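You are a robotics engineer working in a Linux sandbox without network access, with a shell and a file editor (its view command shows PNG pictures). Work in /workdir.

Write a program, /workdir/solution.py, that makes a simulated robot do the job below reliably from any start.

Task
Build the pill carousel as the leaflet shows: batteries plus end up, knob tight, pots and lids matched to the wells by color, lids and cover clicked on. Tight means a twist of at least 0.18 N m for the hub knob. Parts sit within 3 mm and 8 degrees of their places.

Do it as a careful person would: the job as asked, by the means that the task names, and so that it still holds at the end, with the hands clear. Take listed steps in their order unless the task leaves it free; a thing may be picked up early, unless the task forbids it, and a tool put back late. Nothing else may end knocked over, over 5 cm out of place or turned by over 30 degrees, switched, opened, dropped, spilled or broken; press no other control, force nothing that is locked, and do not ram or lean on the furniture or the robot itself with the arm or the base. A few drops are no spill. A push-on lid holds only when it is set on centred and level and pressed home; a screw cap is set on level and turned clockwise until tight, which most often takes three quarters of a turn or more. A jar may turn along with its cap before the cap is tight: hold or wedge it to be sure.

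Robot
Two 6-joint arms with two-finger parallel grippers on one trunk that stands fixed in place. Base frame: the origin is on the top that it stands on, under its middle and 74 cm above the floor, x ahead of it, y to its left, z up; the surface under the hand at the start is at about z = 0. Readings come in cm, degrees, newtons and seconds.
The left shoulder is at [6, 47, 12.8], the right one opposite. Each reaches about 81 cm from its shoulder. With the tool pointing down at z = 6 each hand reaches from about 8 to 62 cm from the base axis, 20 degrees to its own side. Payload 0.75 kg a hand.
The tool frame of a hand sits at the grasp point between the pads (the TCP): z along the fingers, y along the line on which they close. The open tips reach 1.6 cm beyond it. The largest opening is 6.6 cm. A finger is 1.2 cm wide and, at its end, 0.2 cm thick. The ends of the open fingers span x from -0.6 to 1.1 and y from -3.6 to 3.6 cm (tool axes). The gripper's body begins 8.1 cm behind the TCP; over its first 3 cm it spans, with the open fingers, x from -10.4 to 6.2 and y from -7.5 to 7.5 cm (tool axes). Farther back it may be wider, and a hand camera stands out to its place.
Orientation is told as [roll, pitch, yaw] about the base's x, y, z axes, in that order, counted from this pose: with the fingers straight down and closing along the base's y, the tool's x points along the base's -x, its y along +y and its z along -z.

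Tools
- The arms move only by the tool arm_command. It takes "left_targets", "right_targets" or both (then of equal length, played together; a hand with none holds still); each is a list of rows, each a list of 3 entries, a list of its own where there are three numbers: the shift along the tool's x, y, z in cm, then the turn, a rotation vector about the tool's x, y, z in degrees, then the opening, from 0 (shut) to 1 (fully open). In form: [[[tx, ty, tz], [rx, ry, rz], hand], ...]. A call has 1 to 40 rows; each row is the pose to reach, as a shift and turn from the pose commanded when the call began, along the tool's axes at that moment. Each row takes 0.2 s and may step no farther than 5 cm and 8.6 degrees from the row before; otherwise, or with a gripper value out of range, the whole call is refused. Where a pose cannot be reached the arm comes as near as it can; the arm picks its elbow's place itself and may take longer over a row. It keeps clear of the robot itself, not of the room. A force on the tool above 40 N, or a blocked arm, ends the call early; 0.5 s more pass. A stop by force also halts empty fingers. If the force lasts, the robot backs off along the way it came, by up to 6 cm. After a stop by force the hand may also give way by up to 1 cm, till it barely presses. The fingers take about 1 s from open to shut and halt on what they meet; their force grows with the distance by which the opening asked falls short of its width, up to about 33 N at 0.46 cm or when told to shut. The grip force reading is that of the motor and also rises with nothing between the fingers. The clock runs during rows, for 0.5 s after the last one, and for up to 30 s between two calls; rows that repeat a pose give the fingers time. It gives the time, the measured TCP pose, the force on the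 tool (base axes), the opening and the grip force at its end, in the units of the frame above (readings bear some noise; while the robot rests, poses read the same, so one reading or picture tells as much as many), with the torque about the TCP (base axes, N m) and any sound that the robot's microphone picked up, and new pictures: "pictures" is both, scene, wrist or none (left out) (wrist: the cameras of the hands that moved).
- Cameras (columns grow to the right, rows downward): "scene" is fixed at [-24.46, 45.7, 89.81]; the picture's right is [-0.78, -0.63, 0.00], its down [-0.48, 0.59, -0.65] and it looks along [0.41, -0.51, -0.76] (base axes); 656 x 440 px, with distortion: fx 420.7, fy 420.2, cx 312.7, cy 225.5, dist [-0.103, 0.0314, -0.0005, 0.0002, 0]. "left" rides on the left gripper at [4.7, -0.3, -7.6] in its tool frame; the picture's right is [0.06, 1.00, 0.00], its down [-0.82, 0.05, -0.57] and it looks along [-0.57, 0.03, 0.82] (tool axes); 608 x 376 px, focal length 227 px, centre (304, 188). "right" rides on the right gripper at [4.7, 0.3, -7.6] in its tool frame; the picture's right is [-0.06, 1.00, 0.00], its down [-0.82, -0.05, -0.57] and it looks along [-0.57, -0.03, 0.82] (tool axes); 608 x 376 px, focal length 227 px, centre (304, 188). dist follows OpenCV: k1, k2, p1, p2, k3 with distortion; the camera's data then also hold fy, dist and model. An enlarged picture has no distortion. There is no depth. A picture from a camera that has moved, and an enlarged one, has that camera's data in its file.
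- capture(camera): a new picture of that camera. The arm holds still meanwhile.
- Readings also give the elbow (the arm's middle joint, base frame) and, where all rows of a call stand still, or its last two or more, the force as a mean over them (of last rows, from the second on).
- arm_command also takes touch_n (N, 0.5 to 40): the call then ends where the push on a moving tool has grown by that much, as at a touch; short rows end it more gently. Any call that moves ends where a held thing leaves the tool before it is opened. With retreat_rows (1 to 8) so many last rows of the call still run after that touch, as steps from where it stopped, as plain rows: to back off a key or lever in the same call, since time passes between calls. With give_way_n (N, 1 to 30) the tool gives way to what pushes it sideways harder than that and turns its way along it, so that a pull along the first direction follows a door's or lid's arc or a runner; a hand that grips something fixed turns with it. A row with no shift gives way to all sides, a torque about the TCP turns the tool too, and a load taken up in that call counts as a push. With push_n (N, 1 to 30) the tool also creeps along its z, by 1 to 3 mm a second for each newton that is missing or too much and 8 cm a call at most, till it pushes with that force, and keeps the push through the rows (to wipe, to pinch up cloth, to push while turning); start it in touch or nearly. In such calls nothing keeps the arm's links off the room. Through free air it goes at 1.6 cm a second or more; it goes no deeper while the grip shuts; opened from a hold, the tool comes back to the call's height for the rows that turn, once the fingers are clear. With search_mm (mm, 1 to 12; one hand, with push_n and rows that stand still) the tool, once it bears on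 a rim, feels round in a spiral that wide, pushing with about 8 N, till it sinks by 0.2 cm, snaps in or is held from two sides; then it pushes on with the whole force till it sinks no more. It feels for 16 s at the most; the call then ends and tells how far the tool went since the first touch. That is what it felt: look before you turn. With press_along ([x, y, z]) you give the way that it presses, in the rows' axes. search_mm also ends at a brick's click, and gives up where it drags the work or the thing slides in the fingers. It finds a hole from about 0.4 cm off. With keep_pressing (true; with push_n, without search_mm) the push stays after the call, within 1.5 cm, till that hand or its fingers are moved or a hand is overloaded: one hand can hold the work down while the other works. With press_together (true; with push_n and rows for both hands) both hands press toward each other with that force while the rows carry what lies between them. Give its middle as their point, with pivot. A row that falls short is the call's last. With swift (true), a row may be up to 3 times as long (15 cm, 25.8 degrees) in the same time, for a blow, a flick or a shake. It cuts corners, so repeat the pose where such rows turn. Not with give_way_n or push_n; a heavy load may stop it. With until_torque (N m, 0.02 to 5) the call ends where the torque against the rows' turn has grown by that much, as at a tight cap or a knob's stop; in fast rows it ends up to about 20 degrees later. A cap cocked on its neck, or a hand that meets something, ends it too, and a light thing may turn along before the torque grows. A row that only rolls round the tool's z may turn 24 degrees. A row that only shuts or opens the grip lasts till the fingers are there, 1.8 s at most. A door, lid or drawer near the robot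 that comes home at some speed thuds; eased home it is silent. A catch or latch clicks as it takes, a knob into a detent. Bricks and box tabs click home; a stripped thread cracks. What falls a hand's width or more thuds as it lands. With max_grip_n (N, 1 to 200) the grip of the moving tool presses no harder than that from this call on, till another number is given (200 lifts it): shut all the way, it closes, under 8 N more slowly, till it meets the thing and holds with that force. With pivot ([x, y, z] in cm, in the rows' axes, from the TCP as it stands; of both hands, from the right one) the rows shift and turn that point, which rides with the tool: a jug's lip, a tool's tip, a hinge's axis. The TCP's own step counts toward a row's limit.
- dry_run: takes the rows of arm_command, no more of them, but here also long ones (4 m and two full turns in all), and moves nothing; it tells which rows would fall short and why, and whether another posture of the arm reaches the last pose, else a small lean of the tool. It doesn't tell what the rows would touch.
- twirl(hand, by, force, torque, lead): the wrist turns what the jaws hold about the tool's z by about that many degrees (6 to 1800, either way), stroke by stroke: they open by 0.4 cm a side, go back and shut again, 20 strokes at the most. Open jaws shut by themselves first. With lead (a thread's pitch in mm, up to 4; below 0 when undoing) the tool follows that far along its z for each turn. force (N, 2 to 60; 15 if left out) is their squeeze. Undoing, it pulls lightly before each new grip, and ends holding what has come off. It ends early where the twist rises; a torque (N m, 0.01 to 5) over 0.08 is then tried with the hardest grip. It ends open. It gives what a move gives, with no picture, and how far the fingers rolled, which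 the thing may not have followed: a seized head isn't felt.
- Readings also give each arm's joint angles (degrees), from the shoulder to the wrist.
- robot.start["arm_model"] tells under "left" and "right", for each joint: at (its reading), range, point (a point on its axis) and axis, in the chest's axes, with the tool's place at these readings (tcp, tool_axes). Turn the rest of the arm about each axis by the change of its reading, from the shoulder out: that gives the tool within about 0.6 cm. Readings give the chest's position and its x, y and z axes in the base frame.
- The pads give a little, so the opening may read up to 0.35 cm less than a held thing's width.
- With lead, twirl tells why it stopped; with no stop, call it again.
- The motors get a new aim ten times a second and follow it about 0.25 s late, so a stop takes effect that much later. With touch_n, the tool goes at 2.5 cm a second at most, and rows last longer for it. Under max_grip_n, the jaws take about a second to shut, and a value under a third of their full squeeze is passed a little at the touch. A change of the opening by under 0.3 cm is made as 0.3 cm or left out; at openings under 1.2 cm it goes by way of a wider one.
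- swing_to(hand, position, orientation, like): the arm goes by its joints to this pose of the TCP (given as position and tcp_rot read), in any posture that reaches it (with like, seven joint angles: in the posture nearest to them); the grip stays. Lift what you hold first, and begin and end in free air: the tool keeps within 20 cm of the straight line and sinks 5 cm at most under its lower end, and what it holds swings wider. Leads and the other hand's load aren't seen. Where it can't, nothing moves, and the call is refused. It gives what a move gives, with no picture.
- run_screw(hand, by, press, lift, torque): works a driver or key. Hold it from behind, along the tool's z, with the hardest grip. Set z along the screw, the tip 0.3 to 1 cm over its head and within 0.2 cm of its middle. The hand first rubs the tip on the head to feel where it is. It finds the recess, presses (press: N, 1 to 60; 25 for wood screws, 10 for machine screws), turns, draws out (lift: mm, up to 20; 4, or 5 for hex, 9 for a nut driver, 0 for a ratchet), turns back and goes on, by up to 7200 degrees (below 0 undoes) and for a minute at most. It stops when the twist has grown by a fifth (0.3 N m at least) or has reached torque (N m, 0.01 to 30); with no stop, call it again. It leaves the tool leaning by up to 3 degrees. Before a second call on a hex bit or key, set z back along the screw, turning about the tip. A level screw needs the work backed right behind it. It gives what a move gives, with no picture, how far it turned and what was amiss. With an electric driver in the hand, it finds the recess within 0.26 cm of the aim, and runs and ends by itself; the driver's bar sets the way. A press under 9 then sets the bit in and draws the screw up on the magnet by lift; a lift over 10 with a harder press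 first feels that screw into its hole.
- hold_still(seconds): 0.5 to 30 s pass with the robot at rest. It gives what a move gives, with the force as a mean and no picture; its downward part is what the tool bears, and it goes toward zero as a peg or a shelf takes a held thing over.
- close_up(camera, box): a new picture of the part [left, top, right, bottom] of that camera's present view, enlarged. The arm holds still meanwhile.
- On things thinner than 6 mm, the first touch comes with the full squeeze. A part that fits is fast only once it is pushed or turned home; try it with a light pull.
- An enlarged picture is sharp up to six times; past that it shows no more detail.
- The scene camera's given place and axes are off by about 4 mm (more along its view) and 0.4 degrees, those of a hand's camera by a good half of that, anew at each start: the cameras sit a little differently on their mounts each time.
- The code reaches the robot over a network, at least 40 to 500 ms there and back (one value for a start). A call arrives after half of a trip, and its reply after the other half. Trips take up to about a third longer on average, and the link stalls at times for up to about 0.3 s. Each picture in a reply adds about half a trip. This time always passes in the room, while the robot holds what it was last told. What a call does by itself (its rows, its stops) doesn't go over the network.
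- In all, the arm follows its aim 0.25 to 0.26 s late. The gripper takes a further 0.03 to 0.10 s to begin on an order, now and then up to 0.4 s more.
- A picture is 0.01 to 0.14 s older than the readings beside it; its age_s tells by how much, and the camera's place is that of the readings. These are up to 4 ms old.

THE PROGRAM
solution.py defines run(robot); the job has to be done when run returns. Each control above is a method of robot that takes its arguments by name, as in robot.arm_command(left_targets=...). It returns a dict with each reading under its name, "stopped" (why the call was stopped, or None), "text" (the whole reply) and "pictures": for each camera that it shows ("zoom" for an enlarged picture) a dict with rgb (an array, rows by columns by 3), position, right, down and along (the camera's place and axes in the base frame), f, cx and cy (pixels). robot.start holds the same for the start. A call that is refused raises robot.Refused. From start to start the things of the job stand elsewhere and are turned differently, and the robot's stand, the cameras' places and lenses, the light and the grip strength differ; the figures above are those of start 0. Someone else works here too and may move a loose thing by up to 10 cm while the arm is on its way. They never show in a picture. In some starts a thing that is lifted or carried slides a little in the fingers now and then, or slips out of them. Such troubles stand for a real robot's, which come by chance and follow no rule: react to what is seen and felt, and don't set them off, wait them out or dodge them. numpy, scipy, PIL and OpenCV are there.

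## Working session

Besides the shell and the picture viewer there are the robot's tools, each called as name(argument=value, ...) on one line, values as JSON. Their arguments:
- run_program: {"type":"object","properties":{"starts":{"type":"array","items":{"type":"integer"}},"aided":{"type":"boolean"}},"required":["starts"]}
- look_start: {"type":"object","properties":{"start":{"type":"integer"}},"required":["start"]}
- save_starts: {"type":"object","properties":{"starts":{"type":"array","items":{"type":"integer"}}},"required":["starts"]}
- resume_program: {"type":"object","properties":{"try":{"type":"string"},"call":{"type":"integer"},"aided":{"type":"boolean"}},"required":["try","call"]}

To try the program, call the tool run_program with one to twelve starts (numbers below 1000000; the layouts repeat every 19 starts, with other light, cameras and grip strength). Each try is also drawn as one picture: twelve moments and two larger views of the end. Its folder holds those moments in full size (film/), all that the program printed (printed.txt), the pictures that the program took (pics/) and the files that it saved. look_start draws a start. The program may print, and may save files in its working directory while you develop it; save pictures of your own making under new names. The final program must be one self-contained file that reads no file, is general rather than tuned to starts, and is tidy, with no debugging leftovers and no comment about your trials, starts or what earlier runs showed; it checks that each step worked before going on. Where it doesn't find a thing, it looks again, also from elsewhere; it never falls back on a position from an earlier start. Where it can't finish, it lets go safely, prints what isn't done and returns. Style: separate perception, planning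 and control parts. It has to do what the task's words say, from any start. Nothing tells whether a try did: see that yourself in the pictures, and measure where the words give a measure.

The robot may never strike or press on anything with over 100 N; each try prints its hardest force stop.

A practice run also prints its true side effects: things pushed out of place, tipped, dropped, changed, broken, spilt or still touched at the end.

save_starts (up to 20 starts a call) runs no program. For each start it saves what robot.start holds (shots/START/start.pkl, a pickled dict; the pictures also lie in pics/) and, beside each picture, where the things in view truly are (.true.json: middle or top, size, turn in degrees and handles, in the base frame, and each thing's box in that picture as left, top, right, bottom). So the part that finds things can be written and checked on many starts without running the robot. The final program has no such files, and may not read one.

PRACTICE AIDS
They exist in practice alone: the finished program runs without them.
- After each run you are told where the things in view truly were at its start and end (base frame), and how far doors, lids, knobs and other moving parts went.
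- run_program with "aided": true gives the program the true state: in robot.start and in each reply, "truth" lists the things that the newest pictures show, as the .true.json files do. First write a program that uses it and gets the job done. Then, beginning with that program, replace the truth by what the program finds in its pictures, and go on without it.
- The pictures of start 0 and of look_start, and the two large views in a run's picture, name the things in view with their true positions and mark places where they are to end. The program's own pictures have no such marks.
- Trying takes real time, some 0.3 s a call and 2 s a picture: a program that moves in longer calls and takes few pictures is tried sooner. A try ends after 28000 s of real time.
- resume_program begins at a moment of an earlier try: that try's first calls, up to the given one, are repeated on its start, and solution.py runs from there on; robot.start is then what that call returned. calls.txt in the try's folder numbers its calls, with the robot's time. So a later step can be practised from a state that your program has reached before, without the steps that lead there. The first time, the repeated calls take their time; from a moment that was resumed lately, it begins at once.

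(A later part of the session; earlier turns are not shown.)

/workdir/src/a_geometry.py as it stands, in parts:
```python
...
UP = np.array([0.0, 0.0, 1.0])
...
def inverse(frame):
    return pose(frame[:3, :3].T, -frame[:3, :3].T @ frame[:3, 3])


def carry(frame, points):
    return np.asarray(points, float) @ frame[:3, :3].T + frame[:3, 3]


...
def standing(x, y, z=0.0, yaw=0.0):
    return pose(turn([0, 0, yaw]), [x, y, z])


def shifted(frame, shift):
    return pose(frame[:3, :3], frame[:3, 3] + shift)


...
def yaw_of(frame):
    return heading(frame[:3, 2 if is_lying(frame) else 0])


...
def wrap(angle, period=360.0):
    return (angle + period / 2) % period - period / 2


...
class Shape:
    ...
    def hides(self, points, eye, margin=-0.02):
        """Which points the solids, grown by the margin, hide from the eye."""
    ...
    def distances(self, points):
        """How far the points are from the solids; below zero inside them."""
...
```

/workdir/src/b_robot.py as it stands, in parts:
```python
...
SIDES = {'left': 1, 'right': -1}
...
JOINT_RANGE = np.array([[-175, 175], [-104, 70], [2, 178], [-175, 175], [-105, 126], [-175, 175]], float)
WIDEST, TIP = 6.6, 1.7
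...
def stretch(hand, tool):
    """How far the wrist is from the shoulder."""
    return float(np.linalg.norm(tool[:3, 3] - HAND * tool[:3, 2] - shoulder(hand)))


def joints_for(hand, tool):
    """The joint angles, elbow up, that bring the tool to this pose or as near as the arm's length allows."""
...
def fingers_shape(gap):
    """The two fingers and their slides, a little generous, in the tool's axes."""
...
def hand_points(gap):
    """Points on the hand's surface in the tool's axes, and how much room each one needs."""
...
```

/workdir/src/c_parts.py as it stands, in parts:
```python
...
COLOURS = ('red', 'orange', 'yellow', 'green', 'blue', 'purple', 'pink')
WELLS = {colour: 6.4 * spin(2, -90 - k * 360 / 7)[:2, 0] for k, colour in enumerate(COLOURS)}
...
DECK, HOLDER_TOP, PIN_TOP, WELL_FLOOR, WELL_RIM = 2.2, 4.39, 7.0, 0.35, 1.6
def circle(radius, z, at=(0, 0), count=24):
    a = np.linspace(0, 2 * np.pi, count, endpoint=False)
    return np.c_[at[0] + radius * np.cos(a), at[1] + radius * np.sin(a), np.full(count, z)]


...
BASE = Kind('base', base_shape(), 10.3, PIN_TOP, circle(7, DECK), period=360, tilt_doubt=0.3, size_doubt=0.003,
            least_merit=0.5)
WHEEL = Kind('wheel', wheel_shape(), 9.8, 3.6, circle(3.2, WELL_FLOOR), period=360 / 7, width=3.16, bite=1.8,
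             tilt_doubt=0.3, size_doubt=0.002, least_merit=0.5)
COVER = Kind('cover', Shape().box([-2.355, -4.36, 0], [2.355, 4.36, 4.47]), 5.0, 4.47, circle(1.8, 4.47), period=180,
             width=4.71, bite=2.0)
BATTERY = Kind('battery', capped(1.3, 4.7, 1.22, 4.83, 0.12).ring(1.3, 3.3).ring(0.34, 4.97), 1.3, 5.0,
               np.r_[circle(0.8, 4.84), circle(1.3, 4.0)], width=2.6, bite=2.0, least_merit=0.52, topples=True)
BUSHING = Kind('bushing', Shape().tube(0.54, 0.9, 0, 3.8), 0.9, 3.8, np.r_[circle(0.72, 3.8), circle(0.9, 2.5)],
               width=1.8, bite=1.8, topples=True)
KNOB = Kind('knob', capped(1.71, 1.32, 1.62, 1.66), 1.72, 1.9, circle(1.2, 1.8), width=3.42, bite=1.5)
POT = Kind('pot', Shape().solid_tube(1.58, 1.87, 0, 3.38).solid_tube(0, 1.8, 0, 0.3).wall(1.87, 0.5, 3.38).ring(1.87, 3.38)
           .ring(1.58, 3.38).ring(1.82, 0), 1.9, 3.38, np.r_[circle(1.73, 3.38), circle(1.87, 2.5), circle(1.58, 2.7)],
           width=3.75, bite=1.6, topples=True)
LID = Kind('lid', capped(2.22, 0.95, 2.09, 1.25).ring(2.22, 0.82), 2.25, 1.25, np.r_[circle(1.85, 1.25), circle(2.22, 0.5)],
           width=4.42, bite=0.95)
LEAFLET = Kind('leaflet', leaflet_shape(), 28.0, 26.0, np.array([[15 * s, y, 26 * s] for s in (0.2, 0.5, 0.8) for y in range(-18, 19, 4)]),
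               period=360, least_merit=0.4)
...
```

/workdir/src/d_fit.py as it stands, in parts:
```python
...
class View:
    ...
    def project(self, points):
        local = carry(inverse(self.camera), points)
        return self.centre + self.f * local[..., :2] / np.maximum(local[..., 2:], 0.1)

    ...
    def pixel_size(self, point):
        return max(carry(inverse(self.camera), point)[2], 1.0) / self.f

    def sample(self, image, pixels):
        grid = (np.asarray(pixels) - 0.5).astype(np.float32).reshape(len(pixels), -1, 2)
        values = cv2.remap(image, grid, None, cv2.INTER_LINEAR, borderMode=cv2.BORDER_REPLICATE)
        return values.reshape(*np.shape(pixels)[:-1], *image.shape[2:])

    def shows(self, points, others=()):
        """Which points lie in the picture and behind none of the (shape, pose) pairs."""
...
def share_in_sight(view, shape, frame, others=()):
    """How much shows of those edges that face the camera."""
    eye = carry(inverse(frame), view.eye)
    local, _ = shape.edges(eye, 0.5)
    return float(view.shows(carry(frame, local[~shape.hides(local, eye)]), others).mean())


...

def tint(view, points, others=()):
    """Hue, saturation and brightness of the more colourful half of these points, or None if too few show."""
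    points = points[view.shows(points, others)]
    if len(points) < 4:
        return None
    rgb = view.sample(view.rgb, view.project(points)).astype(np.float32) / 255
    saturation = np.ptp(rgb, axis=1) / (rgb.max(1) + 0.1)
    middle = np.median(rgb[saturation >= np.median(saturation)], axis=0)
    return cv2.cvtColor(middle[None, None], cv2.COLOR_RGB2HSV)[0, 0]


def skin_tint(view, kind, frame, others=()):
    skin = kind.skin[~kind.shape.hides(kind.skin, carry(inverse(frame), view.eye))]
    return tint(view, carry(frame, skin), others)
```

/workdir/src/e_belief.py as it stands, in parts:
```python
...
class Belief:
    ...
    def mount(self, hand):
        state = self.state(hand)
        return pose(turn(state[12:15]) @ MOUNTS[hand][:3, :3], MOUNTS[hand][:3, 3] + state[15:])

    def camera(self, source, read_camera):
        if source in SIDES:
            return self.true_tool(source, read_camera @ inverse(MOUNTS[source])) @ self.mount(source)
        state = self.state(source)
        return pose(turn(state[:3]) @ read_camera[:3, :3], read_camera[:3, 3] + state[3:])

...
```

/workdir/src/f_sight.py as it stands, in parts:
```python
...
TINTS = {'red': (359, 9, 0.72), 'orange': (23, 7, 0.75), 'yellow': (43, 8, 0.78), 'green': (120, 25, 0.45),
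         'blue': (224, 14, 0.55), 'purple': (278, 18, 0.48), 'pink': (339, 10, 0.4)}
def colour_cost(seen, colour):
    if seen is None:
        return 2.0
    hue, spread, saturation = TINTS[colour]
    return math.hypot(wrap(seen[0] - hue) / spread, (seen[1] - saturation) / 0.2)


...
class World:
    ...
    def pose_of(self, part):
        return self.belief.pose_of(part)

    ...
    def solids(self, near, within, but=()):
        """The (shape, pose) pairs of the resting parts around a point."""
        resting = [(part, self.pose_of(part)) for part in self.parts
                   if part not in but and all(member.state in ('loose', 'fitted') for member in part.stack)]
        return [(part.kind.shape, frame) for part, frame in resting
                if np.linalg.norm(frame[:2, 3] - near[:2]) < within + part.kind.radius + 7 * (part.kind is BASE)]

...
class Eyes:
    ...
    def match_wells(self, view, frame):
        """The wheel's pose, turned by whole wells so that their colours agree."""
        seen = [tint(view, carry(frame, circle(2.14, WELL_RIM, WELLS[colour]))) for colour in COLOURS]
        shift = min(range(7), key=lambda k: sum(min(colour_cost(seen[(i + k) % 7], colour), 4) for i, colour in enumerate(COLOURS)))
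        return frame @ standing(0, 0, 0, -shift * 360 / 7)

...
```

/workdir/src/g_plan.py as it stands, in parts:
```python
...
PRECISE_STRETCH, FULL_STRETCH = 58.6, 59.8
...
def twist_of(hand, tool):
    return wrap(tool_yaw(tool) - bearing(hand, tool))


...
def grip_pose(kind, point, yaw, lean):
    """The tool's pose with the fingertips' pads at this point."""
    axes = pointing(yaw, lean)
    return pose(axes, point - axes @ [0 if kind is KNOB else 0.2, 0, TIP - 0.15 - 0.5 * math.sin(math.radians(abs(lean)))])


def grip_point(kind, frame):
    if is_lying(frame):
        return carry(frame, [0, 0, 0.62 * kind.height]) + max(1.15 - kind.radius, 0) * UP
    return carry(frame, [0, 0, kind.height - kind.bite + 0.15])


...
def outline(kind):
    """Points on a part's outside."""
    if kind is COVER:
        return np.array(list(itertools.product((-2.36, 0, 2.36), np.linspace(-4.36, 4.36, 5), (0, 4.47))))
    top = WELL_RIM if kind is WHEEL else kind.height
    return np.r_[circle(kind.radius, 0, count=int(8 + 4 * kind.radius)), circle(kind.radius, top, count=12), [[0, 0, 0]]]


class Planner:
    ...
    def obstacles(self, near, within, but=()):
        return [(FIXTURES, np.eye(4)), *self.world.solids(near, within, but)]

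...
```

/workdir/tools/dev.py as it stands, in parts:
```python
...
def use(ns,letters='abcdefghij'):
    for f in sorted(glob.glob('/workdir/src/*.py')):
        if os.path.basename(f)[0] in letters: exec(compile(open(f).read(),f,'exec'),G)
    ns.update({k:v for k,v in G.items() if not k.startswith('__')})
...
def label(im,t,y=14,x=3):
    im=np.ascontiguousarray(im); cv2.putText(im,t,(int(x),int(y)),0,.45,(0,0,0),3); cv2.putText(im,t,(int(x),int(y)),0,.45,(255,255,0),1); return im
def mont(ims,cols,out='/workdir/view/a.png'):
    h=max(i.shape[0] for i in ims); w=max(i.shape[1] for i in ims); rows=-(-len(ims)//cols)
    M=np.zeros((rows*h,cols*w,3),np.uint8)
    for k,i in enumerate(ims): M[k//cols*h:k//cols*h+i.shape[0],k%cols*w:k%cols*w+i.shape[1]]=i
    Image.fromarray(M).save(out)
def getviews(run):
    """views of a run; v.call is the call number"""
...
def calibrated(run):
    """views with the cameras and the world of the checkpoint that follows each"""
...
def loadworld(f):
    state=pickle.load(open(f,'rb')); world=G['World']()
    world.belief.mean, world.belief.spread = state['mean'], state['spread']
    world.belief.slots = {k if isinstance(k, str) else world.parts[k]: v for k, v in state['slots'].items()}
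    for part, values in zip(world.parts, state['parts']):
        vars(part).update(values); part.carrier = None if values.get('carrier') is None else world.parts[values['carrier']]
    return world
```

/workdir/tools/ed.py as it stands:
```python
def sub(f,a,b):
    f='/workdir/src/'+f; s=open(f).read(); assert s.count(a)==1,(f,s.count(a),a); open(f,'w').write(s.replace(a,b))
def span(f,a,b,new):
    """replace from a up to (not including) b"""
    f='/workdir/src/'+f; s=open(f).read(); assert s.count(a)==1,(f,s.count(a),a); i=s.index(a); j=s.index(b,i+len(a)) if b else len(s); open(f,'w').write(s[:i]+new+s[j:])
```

```bash
cd /workdir/tools && cat > m4.py <<'E'
"""why no grasp: m4.py RUN part-name-index [seat]"""
from mock import *
import collections
def why(P,hand,kind,tool,obstacles):
    raised=shifted(tool,3*UP); joints=joints_for(hand,tool)
    if stretch(hand,raised)>PRECISE_STRETCH: return 'reach',PRECISE_STRETCH-stretch(hand,raised)
    over=np.abs(joints-JOINT_RANGE.mean(1))-(np.ptp(JOINT_RANGE,axis=1)/2-8)
    if (over>0).any(): return 'joint%d'%over.argmax(),-over.max()
    points,needs=hand_points(min(kind.width+.7,WIDEST)); low=carry(tool,points); pts=np.r_[low,low+6*UP]; needs=np.tile(needs,2)
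    worst=[((sh.distances(carry(inverse(f),pts))-needs).min(),(sh.distances(carry(inverse(f),pts))-needs).argmin(),sh) for sh,f in obstacles]
    v,k,sh=min(worst,key=lambda t:t[0]); name=next((K.name for K in (BASE,WHEEL,COVER,BATTERY,BUSHING,KNOB,POT,LID,LEAFLET) if K.shape is sh),'fix')
    return name+str(np.round(points[k%len(points)]).astype(int).tolist())+('^' if k>=len(points) else ''),v
def table(w,part,frame,leans=(-30,-20,-10,0,10,20,28,36,45)):
    P=Planner(w); obs=P.obstacles(frame[:3,3],16,[part]); pt=grip_point(part.kind,frame); print(part,frame[:3,3],yaw_of(frame))
    for hand in SIDES:
        for lean in leans:
            yaws=(90,270) if part.kind is COVER else range(0,360,15)
            r=[(why(P,hand,part.kind,grip_pose(part.kind,pt,yaw_of(frame)+y,lean),obs),round(twist_of(hand,grip_pose(part.kind,pt,yaw_of(frame)+y,lean)))) for y in yaws]
            r=sorted([x for x in r if x[0][0]!='reach'],key=lambda x:-x[0][1] if not x[0][0].startswith('joint') else 50)
            if r: print('  ',hand,lean,[(a[0],round(float(a[1]),1),t) for a,t in r[:3]])
def load(run):
    cks=sorted(glob.glob(f'/workdir/runs/{run}/ck_*.pkl'),key=lambda f:int(f.split('_')[-1][:-4])); return loadworld(cks[-1])
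if __name__=='__main__':
    w=load('018_start19'); table(w,w.batteries[0],w.pose_of(w.batteries[0]))
    w=load('018_start28'); table(w,w.batteries[1],w.pose_of(w.batteries[1]))
    w=load('018_start34'); table(w,w.batteries[0],w.pose_of(w.batteries[0]))
    w=load('018_start20'); table(w,w.cover,w.pose_of(w.cover)); table(w,w.cover,w.pose_of(w.base)@standing(13.72,0,3.2))
    w=load('018_start21'); table(w,w.pots['orange'],w.pose_of(w.pots['orange']))
    w=load('018_start31'); table(w,w.lids['orange'],w.pose_of(w.lids['orange']))
E
python m4.py 2>&1 | cut -c1-200
```

```text
battery [19.12 44.88  0.  ] 0.007904951957774907
   left -30 [('fix[6, -8, -8]', 0.8, -48), ('cover[-10, 2, -8]', 0.7, 9), ('cover[-10, -2, -8]', 0.7, 23)]
   left -20 [('cover[-3, -2, -3]', 1.7, 23), ('cover[-3, 4, -3]', 1.2, 9), ('cover[-3, 4, -3]', 1.1, -20)]
   left -10 [('fix[8, 0, -11]', 0.8, 9), ('fix[8, 0, -11]', 0.8, -6), ('fix[8, -8, -11]', 0.4, -20)]
   left 0 [('fix[8, 0, -11]', -1.2, 9), ('fix[8, -8, -11]', -1.2, -20), ('fix[8, 0, -11]', -1.2, -6)]
   left 10 [('fix[-2, -8, -8]', -1.8, -96), ('fix[0, 8, -8]', -1.9, 84), ('fix[0, -8, -8]', -1.9, -81)]
   left 20 [('fix[-8, 8, -8]', -1.6, 145), ('fix[-8, 8, -8]', -1.8, 130), ('fix[-8, -8, -8]', -1.8, -142)]
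   left 28 [('fix[-10, 6, -8]', -0.3, 145), ('fix[-10, -8, -8]', -0.3, -142), ('fix[-8, 8, -8]', -1.3, 131)]
   left 36 [('fix[-10, -8, -8]', 0.3, -142), ('fix[-8, 8, -8]', -0.0, 131), ('fix[-8, -8, -8]', -0.4, -128)]
   left 45 [('cover[2, -6, -3]', 0.6, 131), ('fix[-8, 8, -8]', -0.0, 117), ('fix[-8, -8, -8]', -0.4, -114)]
battery [ 8.27 33.22  0.  ] -1.0670203731063563
   left -30 [('fix[1, 2, 2]', 3.4, 4), ('fix[1, -2, 2]', 3.3, -10), ('fix[1, 2, 2]', 3.0, 19)]
   left -20 [('fix[6, 2, -7]', 3.4, 4), ('fix[6, -2, -7]', 3.2, -10), ('fix[6, 2, -7]', 2.9, 19)]
   left -10 [('fix[8, 0, -11]', 1.5, -10), ('fix[8, 0, -11]', 1.4, 4), ('fix[8, 8, -11]', 1.0, 19)]
   left 0 [('fix[8, 0, -11]', -0.8, -10), ('fix[8, 0, -11]', -1.0, 5), ('fix[2, -8, -8]', -1.1, -85)]
   left 10 [('fix[-2, 8, -8]', -1.1, 95), ('fix[0, -8, -8]', -1.2, -86), ('fix[2, 8, -8]', -1.3, 80)]
   left 20 [('fix[-10, 4, -8]', -1.1, 155), ('fix[-10, -8, -8]', -1.1, -146), ('fix[-4, 8, -8]', -1.2, 96)]
   left 28 [('fix[-10, 6, -8]', -0.3, 141), ('fix[-10, -8, -8]', -0.3, -146), ('fix[-8, -8, -8]', -0.9, -132)]
   left 36 [('fix[-10, 8, -8]', 0.5, 141), ('fix[-10, -8, -8]', 0.2, -132), ('fix[-8, 8, -8]', 0.1, 126)]
   left 45 [('fix[-10, 8, -8]', 1.0, 127), ('fix[-10, -8, -8]', 0.5, -118), ('fix[-8, 8, -8]', 0.1, 112)]
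battery [16.51 56.26  0.  ] 0.2301988161191768
   left -30 [('fix[1, 2, 2]', 3.5, 4), ('fix[1, -2, 2]', 3.3, -11), ('fix[1, 2, 2]', 3.1, 18)]
   left -20 [('fix[6, 0, -7]', 3.4, 4), ('fix[6, -2, -7]', 3.2, -11), ('fix[6, 2, -7]', 3.0, 18)]
   left -10 [('fix[6, -2, -7]', 1.5, -11), ('fix[8, 0, -11]', 1.4, 4), ('fix[8, 8, -11]', 1.2, 18)]
   left 0 [('fix[8, 0, -11]', -0.7, -11), ('fix[8, 0, -11]', -1.0, 4), ('fix[8, 8, -11]', -1.0, 19)]
   left 10 [('fix[0, -8, -8]', -1.1, -86), ('fix[-2, 8, -8]', -1.1, 94), ('fix[2, 8, -8]', -1.3, 79)]
   left 20 [('fix[-10, 4, -8]', -1.1, 154), ('fix[-10, -8, -8]', -1.1, -147), ('fix[-2, -8, -11]', -1.1, -87)]
   left 28 [('fix[-10, 6, -8]', -0.3, 140), ('fix[-10, -8, -8]', -0.3, -147), ('fix[-8, -8, -8]', -0.8, -132)]
   left 36 [('fix[-10, 8, -8]', 0.5, 140), ('fix[-10, -8, -8]', 0.2, -133), ('fix[-8, 8, -8]', 0.0, 126)]
   left 45 [('fix[-10, -8, -8]', 1.6, -133), ('fix[-10, 8, -8]', 0.9, 126), ('fix[-10, -8, -8]', 0.5, -119)]
cover [18.61 54.9   0.  ] -174.6261086367653
   left -30 [('fix[6, 8, -8]', 0.9, 61), ('fix[-2, -8, -8]', -1.8, -114)]
   left -20 [('fix[6, 8, -8]', -0.4, 61), ('fix[-2, -8, -11]', -1.9, -114)]
   left -10 [('fix[6, 8, -8]', -1.3, 62), ('fix[-4, -8, -8]', -1.7, -115)]
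   left 0 [('fix[6, 8, -8]', -1.7, 63), ('fix[-6, -8, -8]', -1.8, -116)]
   left 10 [('fix[6, 8, -8]', -1.7, 64), ('fix[-8, -8, -8]', -1.8, -117)]
   left 20 [('fix[-10, -8, -8]', -1.6, -118), ('fix[4, 8, -8]', -1.8, 64)]
   left 28 [('fix[-10, -8, -8]', -0.9, -118), ('fix[2, 8, -8]', -1.8, 65)]
   left 36 [('fix[-10, -8, -8]', -0.4, -119), ('fix[2, 8, -8]', -1.8, 65)]
   left 45 [('fix[-10, -8, -8]', 0.8, -119), ('fix[-2, 8, -11]', -1.9, 66)]
cover [46.03 12.13  3.2 ] 3.142328015536454
   left -30 [('base[0, 3, 2]', 0.7, 134)]
   left -20 [('base[0, 3, 2]', 0.8, 134)]
   left -10 [('base[0, 3, 2]', 1.0, 134), ('base[0, 3, 2]', 1.0, -45)]
   left 0 [('base[0, 3, 2]', 1.2, 134), ('base[0, 3, 2]', 1.2, -46)]
   left 10 [('base[1, 3, 2]', 1.0, 134), ('base[1, 3, 2]', 1.0, -46)]
   left 20 [('base[1, 3, 2]', 0.8, -46)]
   left 28 [('base[1, 3, 2]', 0.7, -46)]
   left 36 [('base[1, 3, 2]', 0.6, -46)]
   left 45 [('base[1, 3, 2]', 0.6, -46)]
orange pot [ 12.86 -34.72   0.  ] 0.009000808635095827
   right -30 [('pot[-10, 0, -8]', 0.8, 28), ('pot[-10, 8, -8]', 0.7, -43), ('pot[-10, 4, -8]', 0.6, 13)]
   right -20 [('pot[-10, -2, -8]', 3.0, -1), ('fix[1, 2, 2]', 2.7, 14), ('fix[1, -2, 2]', 2.6, -15)]
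   right -10 [('fix[6, 2, -7]', 1.5, 14), ('fix[6, -2, -7]', 1.5, -15), ('fix[8, 0, -11]', 1.3, -1)]
   right 0 [('fix[8, -8, -11]', -0.5, -16), ('fix[8, 0, -11]', -0.5, 14), ('fix[8, 0, -11]', -0.9, -1)]
   right 10 [('fix[-2, 8, -11]', -1.1, 89), ('fix[-2, -8, -11]', -1.1, -91), ('fix[-4, 8, -8]', -1.4, 104)]
   right 20 [('fix[-2, 8, -8]', -1.0, 90), ('fix[-4, -8, -8]', -1.0, -92), ('fix[-6, 8, -8]', -1.4, 105)]
   right 28 [('fix[-4, -8, -8]', -1.0, -93), ('fix[-4, 8, -8]', -1.0, 91), ('fix[-8, 8, -8]', -1.4, 106)]
   right 36 [('fix[-10, -8, -8]', -0.2, -137), ('fix[-10, 8, -8]', -0.4, 136), ('fix[-6, -8, -8]', -1.0, -93)]
   right 45 [('fix[-10, -8, -8]', 0.2, -123), ('fix[-10, -8, -8]', -0.8, -109), ('pot[6, 0, -7]', -0.8, 107)]
orange lid [ 62.73 -18.92   0.  ] 0.0008566146640813058
   right -30 [('lid[-10, -8, -8]', 1.3, -131), ('leaflet[3, -7, -4]', 0.7, -146), ('leaflet[3, -7, -4]', -0.4, -161)]
   right -20 [('leaflet[6, -4, -8]', -0.2, -146), ('leaflet[3, -7, -4]', -1.0, -161), ('leaflet[3, -7, -4]', -2.9, 169)]
   right 20 [('leaflet[-10, 2, -8]', -3.0, 34), ('leaflet[-10, 4, -8]', -3.5, 19), ('leaflet[-8, 8, -8]', -3.8, -26)]
   right 28 [('leaflet[-10, 0, -8]', -1.0, 49), ('leaflet[-10, 2, -8]', -1.4, 34), ('leaflet[-10, 4, -8]', -2.1, 19)]
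   right 36 [('leaflet[-10, 2, -8]', 0.3, 49), ('leaflet[-10, 2, -8]', 0.2, 34), ('leaflet[-10, 4, -8]', -0.7, 19)]
   right 45 [('leaflet[-10, 4, -8]', 1.4, 34), ('lid[6, 6, -8]', 0.9, 49), ('leaflet[-10, 4, -8]', 0.8, 19)]
```

```bash
cd /workdir && grep -E "LOST|SEARCH|found purple lid" runs/017_start*/notes.txt runs/018_start*/notes.txt | cut -c1-150; grep -E "cand (lid|bushing)" runs/018_start34/notes.txt | tail -32 | cut -c1-170; cat tools/pics.py
```

```text
runs/017_start24/notes.txt:[44 p20 135s] found purple lid [ 54.78 -41.17  -0.  ] sup 0.76 [270.77   0.37   0.82]
runs/017_start24/notes.txt:[44 p20 177s] LOST []
runs/017_start27/notes.txt:[44 p20 274s] found purple lid [ 56.24 -44.75   0.01] sup 0.75 [268.1    0.43   0.57]
runs/017_start27/notes.txt:[44 p20 328s] LOST []
runs/017_start27/notes.txt:[48 p21 348s] SEARCH battery [31.59 37.82]
runs/017_start30/notes.txt:[44 p20 195s] LOST ['purple lid']
runs/017_start30/notes.txt:[44 p20 195s] SEARCH purple lid [ 42.29 -23.13]
runs/017_start30/notes.txt:[50 p23 218s] found purple lid [ 57.   -28.41   0.19] sup 0.69 [277.27   0.51   0.62]
runs/017_start35/notes.txt:[44 p20 167s] found purple lid [ 55.68 -18.34   0.02] sup 0.82 [323.64   0.35   0.37]
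runs/017_start35/notes.txt:[44 p20 221s] LOST []
runs/017_start35/notes.txt:[64 p25 274s] SEARCH battery [11.39 32.45]
runs/017_start35/notes.txt:[249 p54 719s] SEARCH green pot [15.26  4.6 ]
runs/017_start35/notes.txt:[655 p128 1667s] SEARCH blue lid [44.14 -9.03]
runs/018_start19/notes.txt:[44 p20 263s] found purple lid [ 46.26 -39.32  -0.  ] sup 0.74 [272.27   0.32   0.72]
runs/018_start19/notes.txt:[44 p20 277s] LOST ['bushing']
runs/018_start19/notes.txt:[44 p20 277s] SEARCH bushing [ 26.08 -11.94]
runs/018_start20/notes.txt:[44 p20 157s] found purple lid [ 58.18 -34.87   0.02] sup 0.79 [301.05   0.22   0.51]
runs/018_start20/notes.txt:[44 p20 198s] LOST []
runs/018_start21/notes.txt:[44 p20 264s] LOST ['purple lid']
runs/018_start21/notes.txt:[44 p20 264s] SEARCH purple lid [ 44.62 -23.47]
runs/018_start23/notes.txt:[44 p20 275s] found purple lid [ 54.48 -32.67   0.1 ] sup 0.71 [265.65   0.39   0.62]
runs/018_start23/notes.txt:[44 p20 289s] LOST []
runs/018_start26/notes.txt:[44 p20 128s] found purple lid [ 58.92 -31.39  -0.01] sup 0.77 [267.19   0.32   0.79]
runs/018_start26/notes.txt:[44 p20 184s] LOST []
runs/018_start28/notes.txt:[44 p20 143s] found purple lid [ 55.26 -29.73   0.01] sup 0.73 [265.04   0.36   0.69]
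runs/018_start28/notes.txt:[44 p20 202s] LOST []
runs/018_start29/notes.txt:[44 p20 140s] found purple lid [ 40.95 -38.08  -0.  ] sup 0.71 [261.32   0.53   0.73]
runs/018_start29/notes.txt:[44 p20 210s] LOST ['pink pot', 'pink lid']
runs/018_start29/notes.txt:[44 p20 210s] SEARCH pink pot [ 17.98 -30.58]
runs/018_start29/notes.txt:[54 p25 302s] SEARCH pink lid [ 40.91 -30.24]
runs/018_start31/notes.txt:[44 p20 141s] found purple lid [ 53.19 -30.42  -0.02] sup 0.75 [275.8    0.31   0.75]
runs/018_start31/notes.txt:[44 p20 226s] LOST []
runs/018_start34/notes.txt:[44 p20 247s] LOST ['blue lid', 'purple lid', 'bushing']
runs/018_start34/notes.txt:[44 p20 247s] SEARCH blue lid [ 40.55 -22.97]
runs/018_start34/notes.txt:[54 p25 293s] SEARCH purple lid [ 42.05 -18.57]
runs/018_start34/notes.txt:[72 p34 335s] SEARCH bushing [28.14  0.84]
runs/018_start36/notes.txt:[44 p20 131s] found purple lid [ 52.57 -32.09   0.02] sup 0.78 [283.33   0.37   0.47]
runs/018_start36/notes.txt:[44 p20 198s] LOST []
runs/018_start37/notes.txt:[44 p20 103s] found purple lid [ 46.05 -32.44  -0.01] sup 0.77 [271.05   0.38   0.74]
runs/018_start37/notes.txt:[44 p20 187s] LOST []
runs/018_start41/notes.txt:[44 p20 117s] found purple lid [ 59.41 -27.02   0.01] sup 0.77 [302.73   0.29   0.3 ]
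runs/018_start41/notes.txt:[44 p20 216s] LOST []
[44 p20 132s]    cand lid right merit 0.62 0.62 85 [40.94 -9.95  0.2 ] -0.01 [44.05  0.68  1.  ] True
[44 p20 132s]    cand lid right merit 0.76 0.76 51 [49.45  3.53  0.14] -0.00 [10.15  0.22  0.57] True
[44 p20 132s]    cand lid right merit 0.72 0.72 75 [ 52.62 -16.01   0.05] -0.01 [23.39  0.76  0.96] True
[44 p20 132s]    cand lid right merit 0.76 0.76 50 [49.33  3.45  0.33] -0.00 [12.17  0.23  0.58] True
[44 p20 134s]    cand lid left merit 0.61 0.61 65 [40.96 -9.96  0.21] 0.01 [45.4   0.81  0.82] True
[44 p20 134s]    cand lid left merit 0.60 0.60 57 [ 38.58 -20.09   0.28] 0.01 [3.8  0.41 0.68] True
[44 p20 134s]    cand lid left merit 0.61 0.61 53 [ 52.88 -16.31  -0.01] -0.01 [24.51  0.82  0.78] True
[44 p20 135s]    cand lid left merit 0.64 0.64 54 [ 39.21 -27.66  -0.14] 0.02 [124.14   0.49   0.46] True
[44 p20 135s]    cand lid left merit 0.55 0.55 43 [ 47.61 -24.26   0.18] -0.00 [280.16   0.46   0.54] True
[44 p20 226s]    cand bushing left merit 0.53 0.63 32 [36.03 40.1   0.09] -0.00 [18.95  0.38  0.1 ] False
[44 p20 227s]    cand bushing left merit 0.53 0.53 60 [13.4  26.84 -0.57] 0.02 [35.66  0.76  0.55] True
[44 p20 228s]    cand bushing left merit 0.54 0.54 54 [13.35 26.79 -0.35] -0.00 [34.37  0.76  0.53] True
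[44 p20 229s]    cand bushing left merit 0.43 0.50 25 [36.03 40.21 -0.11] -0.00 [17.5   0.18  0.26] False
[44 p20 232s]    cand bushing left merit 0.54 0.64 31 [36.03 40.27  0.12] 0.00 [23.48  0.27  0.17] False
[44 p20 237s]    cand bushing right merit 0.39 0.54 22 [ 62.35 -65.24  -0.04] -0.00 [0.   0.42 0.1 ] False
[44 p20 238s]    cand bushing right merit 0.38 0.38 48 [ 55.15 -66.94   0.03] -0.00 [0.   0.38 0.1 ] False
[44 p20 240s]    cand bushing right merit 0.37 0.43 26 [ 47.74 -68.62   0.01] -0.00 [350.     0.35   0.13] False
[46 p21 268s]    cand lid right merit 0.70 0.70 102 [ 38.63 -20.34   0.27] -0.00 [346.74   0.37   0.95] True
[48 p22 273s]    cand lid right merit 0.68 0.68 104 [ 38.92 -20.33   0.23] -0.01 [346.2    0.39   0.93] True
[50 p23 281s]    cand lid right merit 0.66 0.66 112 [ 38.65 -20.07   0.29] 0.03 [345.83   0.39   1.  ] True
[52 p24 287s]    cand lid right merit 0.69 0.69 90 [ 38.66 -20.4    0.28] -0.00 [346.6    0.38   0.96] True
[54 p25 293s]    cand lid right merit 0.79 0.79 75 [49.5   3.37  0.14] 0.00 [221.68   0.44   0.75] True
[54 p25 293s]    cand lid right merit 0.49 0.63 66 [ 38.78 -20.23  -0.03] 0.00 [345.92   0.39   1.  ] True
[54 p25 293s]    cand lid right merit 0.45 0.45 77 [48.7   2.61  0.53] 0.07 [272.66   0.34   0.46] True
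[56 p26 297s]    cand lid right merit 0.71 0.71 111 [ 38.67 -20.28   0.3 ] -0.04 [346.25   0.38   1.  ] True
[58 p27 303s]    cand lid right merit 0.65 0.65 113 [ 38.93 -20.26   0.12] 0.01 [345.73   0.4    0.91] True
[60 p28 309s]    cand lid right merit 0.67 0.67 117 [ 38.67 -20.04   0.22] -0.01 [346.11   0.39   0.95] True
[62 p29 315s]    cand lid right merit 0.71 0.71 90 [ 38.65 -20.39   0.25] -0.02 [346.88   0.38   1.  ] True
[64 p30 318s]    cand lid right merit 0.49 0.63 66 [ 38.77 -20.22   0.  ] -0.02 [7.06 0.42 0.8 ] True
[68 p32 326s]    cand lid right merit 0.79 0.79 76 [ 38.59 -20.26   0.04] -0.01 [357.89   0.38   0.59] True
[72 p34 335s]    cand lid right merit 0.74 0.74 107 [ 38.52 -20.12   0.06] -0.01 [358.82   0.36   0.84] True
[93 p42 405s]    cand bushing left merit 0.46 0.46 45 [-0.79 -6.79  0.85] -12.57 [25.12  0.42  0.4 ] False
from dev import *
# pics.py run cols scale p1 p2 ... (picture counters as in notes)
run=sys.argv[1]; fs=sorted(f for f in glob.glob(f'/workdir/runs/{run}/pics/*.png') if not os.path.basename(f).startswith('000')); sc=float(sys.argv[3]); ps=[]
L=pickle.load(open(f'/workdir/runs/{run}/log.pkl','rb')); fs=fs[len(fs)-sum(len(r.get('pictures',())) for _,_,r in L[1:]):]
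for a in sys.argv[4:]: ps+=list(range(int(a.split('-')[0]),int(a.split('-')[-1])+1))
mont([label(cv2.resize(np.array(Image.open(fs[p-1]).convert('RGB')),None,fx=sc,fy=sc,interpolation=cv2.INTER_AREA),f'p{p}') for p in ps],int(sys.argv[2]))
```

```bash
cd /workdir/tools && cat > t1.py <<'E'
from dev import *
use(globals())
run=sys.argv[1]; V=calibrated(run); w=V[-1].world; ims=[]
for p in sys.argv[2:]:
    f=standing(*map(float,p.split(','))); n=0
    for v in V:
        if v.source!='scene' and share_in_sight(v,LID.shape,f)>.8 and n<12:
            u=v.project(carry(f,[0,0,.6])); r=3.2/v.pixel_size(f[:3,3]); M=np.array([[50/r,0,50-u[0]*50/r],[0,50/r,50-u[1]*50/r]])
            t=skin_tint(v,LID,f); ims.append(label(cv2.warpAffine(v.rgb,M,(100,100),flags=cv2.INTER_CUBIC),'%.0f %.2f'%tuple(t[:2]))); n+=1
    ims+=[np.zeros((100,100,3),np.uint8)]*(12-n)
mont(ims,12)
E
python t1.py 018_start34 47.7,-24.2 38.6,-20.2 49.5,3.45 39.1,-27.4 52.8,-16.3 22.1,-37 41,-9.9
```

```text
(no output)
```

View /workdir/view/a.png

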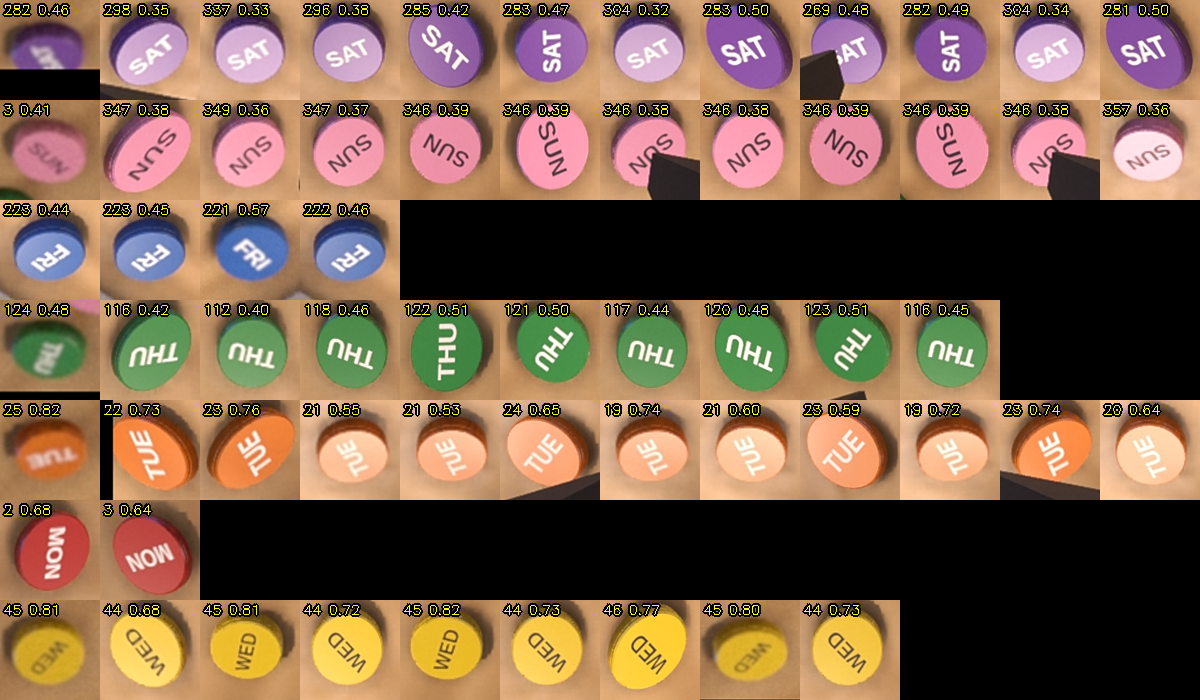

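```bash
cd /workdir/tools && grep -E "cand lid" ../runs/018_start21/notes.txt | tail -14 | cut -c1-150; python pics.py 018_start21 4 0.55 12-15 20-29
```

```text
[44 p20 157s]    cand lid right merit 0.74 0.80 66 [ 36.95 -41.34   0.31] -0.00 [2.33 0.71 0.71] True
[44 p20 158s]    cand lid right merit 0.79 0.79 80 [ 57.17 -31.87  -0.01] 0.00 [334.84   0.28   0.43] True
[44 p20 158s]    cand lid right merit 0.52 0.68 49 [ 45.72 -19.19  -0.03] -0.01 [24.65  0.78  0.93] True
[44 p20 160s]    cand lid right merit 0.70 0.70 97 [ 38.61 -15.1    0.46] 0.02 [45.76  0.77  0.91] True
[44 p20 160s]    cand lid right merit 0.76 0.76 88 [ 46.11 -19.01   0.21] 0.01 [24.52  0.79  0.91] True
[44 p20 162s]    cand lid left merit 0.64 0.64 59 [ 38.65 -15.04   0.13] 0.01 [46.91  0.78  0.89] True
[44 p20 162s]    cand lid left merit 0.62 0.62 46 [ 46.2  -19.17  -0.09] -0.00 [24.87  0.75  0.9 ] True
[44 p20 162s]    cand lid left merit 0.61 0.72 36 [48.39 -3.02  0.04] -0.00 [220.71   0.56   0.68] True
[44 p20 162s]    cand lid left merit 0.56 0.56 46 [ 39.13 -23.49   0.08] 0.00 [2.61 0.4  0.67] True
[46 p21 282s]    cand lid right merit 0.74 0.74 113 [ 39.01 -23.56   0.33] -0.00 [346.02   0.37   0.92] True
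[48 p22 286s]    cand lid right merit 0.68 0.68 109 [ 39.04 -23.45   0.21] -0.07 [345.52   0.38   0.89] True
[50 p23 292s]    cand lid right merit 0.71 0.71 126 [ 38.99 -23.62   0.37] 0.00 [345.     0.39   0.92] True
[52 p24 296s]    cand lid right merit 0.67 0.67 105 [ 38.96 -23.57   0.14] 0.01 [347.     0.36   0.99] True
[58 p27 309s]    cand lid right merit 0.82 0.82 78 [ 38.86 -23.53  -0.12] 0.00 [344.81   0.35   0.44] True
```

View /workdir/view/a.png

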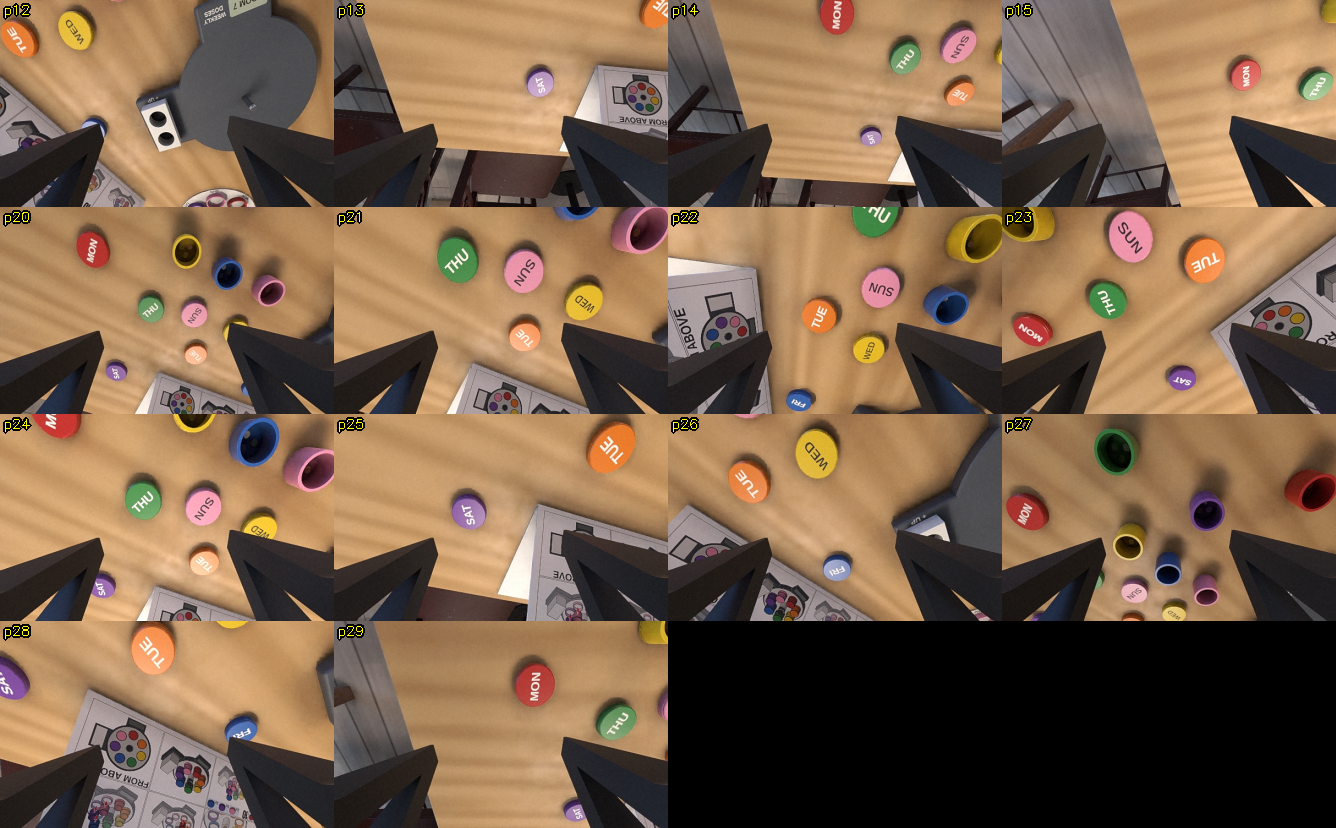

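```bash
cd /workdir/tools && python - <<'E'
from ed import *
span('d_fit.py','def tint(view, points, others=()):','\n\n# ====' if False else None,'''def tint(view, points):
    """Hue, saturation and brightness of the more colourful half of these points, or None if there are too few."""
    if len(points) < 4:
        return None
    rgb = view.sample(view.rgb, view.project(points)).astype(np.float32) / 255
    saturation = np.ptp(rgb, axis=1) / (rgb.max(1) + 0.1)
    middle = np.median(rgb[saturation >= np.median(saturation)], axis=0)
    return cv2.cvtColor(middle[None, None], cv2.COLOR_RGB2HSV)[0, 0]


def skin_tint(view, kind, frame, others=()):
    """The tint of what shows of a part, taken a little inside its outline."""
    skin = kind.skin[~kind.shape.hides(kind.skin, carry(inverse(frame), view.eye))]
    skin = skin[view.shows(carry(frame, skin), others)]
    return tint(view, carry(frame, skin * [0.8, 0.8, 1]))
''')
sub('f_sight.py',"""        seen = [tint(view, carry(frame, circle(2.14, WELL_RIM, WELLS[colour]))) for colour in COLOURS]
""","""        rims = [carry(frame, circle(2.14, WELL_RIM, WELLS[colour])) for colour in COLOURS]
        seen = [tint(view, rim[view.shows(rim)]) for rim in rims]
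""")
E
cat > t2.py <<'E'
from dev import *
use(globals())
import collections
if not os.path.exists('/tmp/tintviews.pkl') or 1:
    D=collections.defaultdict(list); bad=0
    for run in sorted(os.path.basename(r) for r in glob.glob('/workdir/runs/01[78]_*')):
        cks=sorted(glob.glob(f'/workdir/runs/{run}/ck_*.pkl'),key=lambda f:int(f.split('_')[-1][:-4])); w=loadworld(cks[0])
        V=[v for v in getviews('/workdir/runs/'+run)[:20] if v.source!='scene']
        for v in V: v.camera=w.belief.camera(v.source,v.read_camera); v.blockers=[(fingers_shape(v.gap),v.camera@inverse(w.belief.mount(v.source)))]
        for p in [*w.pots.values(),*w.lids.values(),w.bushing,w.knob,w.cover,*w.batteries]:
            if p.state!='loose': continue
            f=w.pose_of(p); o=w.solids(f[:3,3],8,[p])
            T=[skin_tint(v,p.kind,f,o) for v in V if p.kind.radius>8*v.pixel_size(f[:3,3]) and share_in_sight(v,p.kind.shape,f,o)>.6]; T=[t for t in T if t is not None]
            c=p.colour
            if c:
                C=np.array([[min(colour_cost(t,k),5) for k in COLOURS] for t in T]); c=COLOURS[C.mean(0).argmin()]
                m=np.sort(C.mean(0)); wrong=[(COLOURS[r.argmin()],t) for r,t in zip(C,T) if COLOURS[r.argmin()]!=c]
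                if c!=p.colour or wrong or m[1]-m[0]<1: print(run,p,'->',c,len(T),m[:2],wrong)
            D[p.kind.name,c]+=T
    for k,T in sorted(D.items()):
        T=np.array(T); h0=TINTS[k[1]][0] if k[1] else 30; T[:,0]=h0+wrap(T[:,0]-h0)
        print(k,len(T),'hue',np.percentile(T[:,0],[0,5,50,95,100]).round(),'sat',np.percentile(T[:,1],[0,5,50,95,100]),'v',np.percentile(T[:,2],[0,50,100]))
E
python t2.py | cut -c1-210
```

```text
017_start30 pink pot -> pink 2 [1.14 1.72] []
017_start30 pink lid -> pink 3 [1.86 2.94] [('orange', array([29.79,  0.42,  0.65], dtype=float32))]
017_start35 pink pot -> pink 3 [1.32 2.1 ] []
018_start19 pink lid -> pink 6 [0.96 3.04] [('purple', array([315.32,   0.32,   0.58], dtype=float32))]
018_start21 pink pot -> pink 2 [1.01 1.85] []/workdir/tools/t2.py:16: RuntimeWarning: Mean of empty slice.
  C=np.array([[min(colour_cost(t,k),5) for k in COLOURS] for t in T]); c=COLOURS[C.mean(0).argmin()]
numpy/_core/_methods.py:144: RuntimeWarning: invalid value encountered in scalar divide
  ret = ret.dtype.type(ret / rcount)
/workdir/tools/t2.py:17: RuntimeWarning: Mean of empty slice.
  m=np.sort(C.mean(0)); wrong=[(COLOURS[r.argmin()],t) for r,t in zip(C,T) if COLOURS[r.argmin()]!=c]
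Traceback (most recent call last):
  File "/workdir/tools/t2.py", line 17, in <module>
    m=np.sort(C.mean(0)); wrong=[(COLOURS[r.argmin()],t) for r,t in zip(C,T) if COLOURS[r.argmin()]!=c]
numpy.exceptions.AxisError: axis -1 is out of bounds for array of dimension 0
```

```bash
cd /workdir/tools && sed -i 's/if p.kind.radius>8\*v.pixel_size(f\[:3,3\]) and share_in_sight(v,p.kind.shape,f,o)>.6\]/if p.kind.radius>6*v.pixel_size(f[:3,3]) and share_in_sight(v,p.kind.shape,f,o)>.5]/; s/            c=p.colour$/            c=p.colour\n            if not T: print(run,p,"no views",f[:3,3]); continue/' t2.py && python t2.py | cut -c1-210
```

```text
017_start30 purple pot -> purple 3 [2.7  3.85] [('orange', array([26.67,  0.46,  0.62], dtype=float32))]
017_start30 pink pot -> pink 3 [1.12 1.9 ] []
017_start30 pink lid -> pink 4 [1.47 2.84] [('orange', array([29.79,  0.42,  0.65], dtype=float32))]
017_start35 pink pot -> pink 4 [1.27 1.97] []
018_start19 pink lid -> pink 6 [0.96 3.04] [('purple', array([315.32,   0.32,   0.58], dtype=float32))]
018_start21 pink pot -> pink 2 [1.01 1.85] []
018_start21 pink lid -> purple 3 [1.12 4.66] []
018_start23 blue lid no views [46.6  0.4  0. ]
018_start34 pink pot -> pink 2 [1.24 1.64] []
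018_start34 pink lid -> purple 4 [1.03 4.51] []
018_start41 purple pot -> purple 4 [1.57 3.92] [('pink', array([332.2 ,   0.42,   0.38], dtype=float32))]
018_start41 green lid -> green 5 [1.82 3.81] [('yellow', array([43.7 ,  0.48,  0.67], dtype=float32)), ('orange', array([27.27,  0.35,  0.36], dtype=float32))]
018_start41 pink lid -> pink 4 [1.23 2.87] [('red', array([10.18,  0.42,  0.77], dtype=float32))]
('battery', '') 76 hue [-135. -131.  -37.   55.  192.] sat [0.   0.01 0.08 0.19 0.21] v [0.3 0.5 1. ]
('bushing', '') 41 hue [28. 30. 33. 39. 41.] sat [0.69 0.7  0.81 0.89 0.91] v [0.34 0.48 0.8 ]
('cover', '') 51 hue [-150. -136.   21.   49.  206.] sat [0.   0.02 0.05 0.13 0.14] v [0.7 0.9 1. ]
('knob', '') 40 hue [-150. -147. -101.   26.   30.] sat [0.03 0.05 0.09 0.19 0.28] v [0.15 0.23 0.44]
('lid', 'blue') 50 hue [218. 219. 222. 229. 230.] sat [0.26 0.27 0.58 0.68 0.7 ] v [0.39 0.69 0.98]
('lid', 'green') 68 hue [ 27.  80. 127. 142. 150.] sat [0.17 0.19 0.43 0.55 0.57] v [0.23 0.54 0.86]
('lid', 'orange') 50 hue [14. 18. 22. 25. 27.] sat [0.32 0.36 0.64 0.78 0.83] v [0.44 0.88 1.  ]
('lid', 'pink') 52 hue [315. 322. 332. 345. 390.] sat [0.17 0.26 0.33 0.41 0.42] v [0.47 0.78 1.  ]
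('lid', 'purple') 46 hue [248. 258. 271. 293. 303.] sat [0.19 0.21 0.35 0.5  0.59] v [0.35 0.7  0.93]
('lid', 'red') 60 hue [357. 358. 361. 364. 369.] sat [0.39 0.41 0.66 0.73 0.76] v [0.39 0.7  0.85]
('lid', 'yellow') 51 hue [40. 43. 47. 52. 54.] sat [0.36 0.49 0.72 0.81 0.9 ] v [0.44 0.84 1.  ]
('pot', 'blue') 44 hue [218. 218. 222. 228. 230.] sat [0.59 0.67 0.8  0.91 0.92] v [0.17 0.25 0.6 ]
('pot', 'green') 35 hue [ 94. 100. 121. 132. 135.] sat [0.39 0.44 0.63 0.72 0.77] v [0.11 0.17 0.41]
('pot', 'orange') 37 hue [15. 17. 20. 26. 27.] sat [0.74 0.81 0.94 0.99 0.99] v [0.22 0.28 0.73]
('pot', 'pink') 39 hue [323. 328. 338. 346. 346.] sat [0.49 0.5  0.58 0.7  0.74] v [0.1  0.25 0.37]
('pot', 'purple') 41 hue [261. 261. 270. 290. 387.] sat [0.42 0.48 0.69 0.81 0.84] v [0.13 0.21 0.62]
('pot', 'red') 43 hue [357. 358. 361. 366. 369.] sat [0.73 0.76 0.87 0.98 0.98] v [0.18 0.28 0.54]
('pot', 'yellow') 51 hue [38. 38. 43. 49. 52.] sat [0.69 0.83 0.92 0.97 0.98] v [0.2  0.31 0.57]
```

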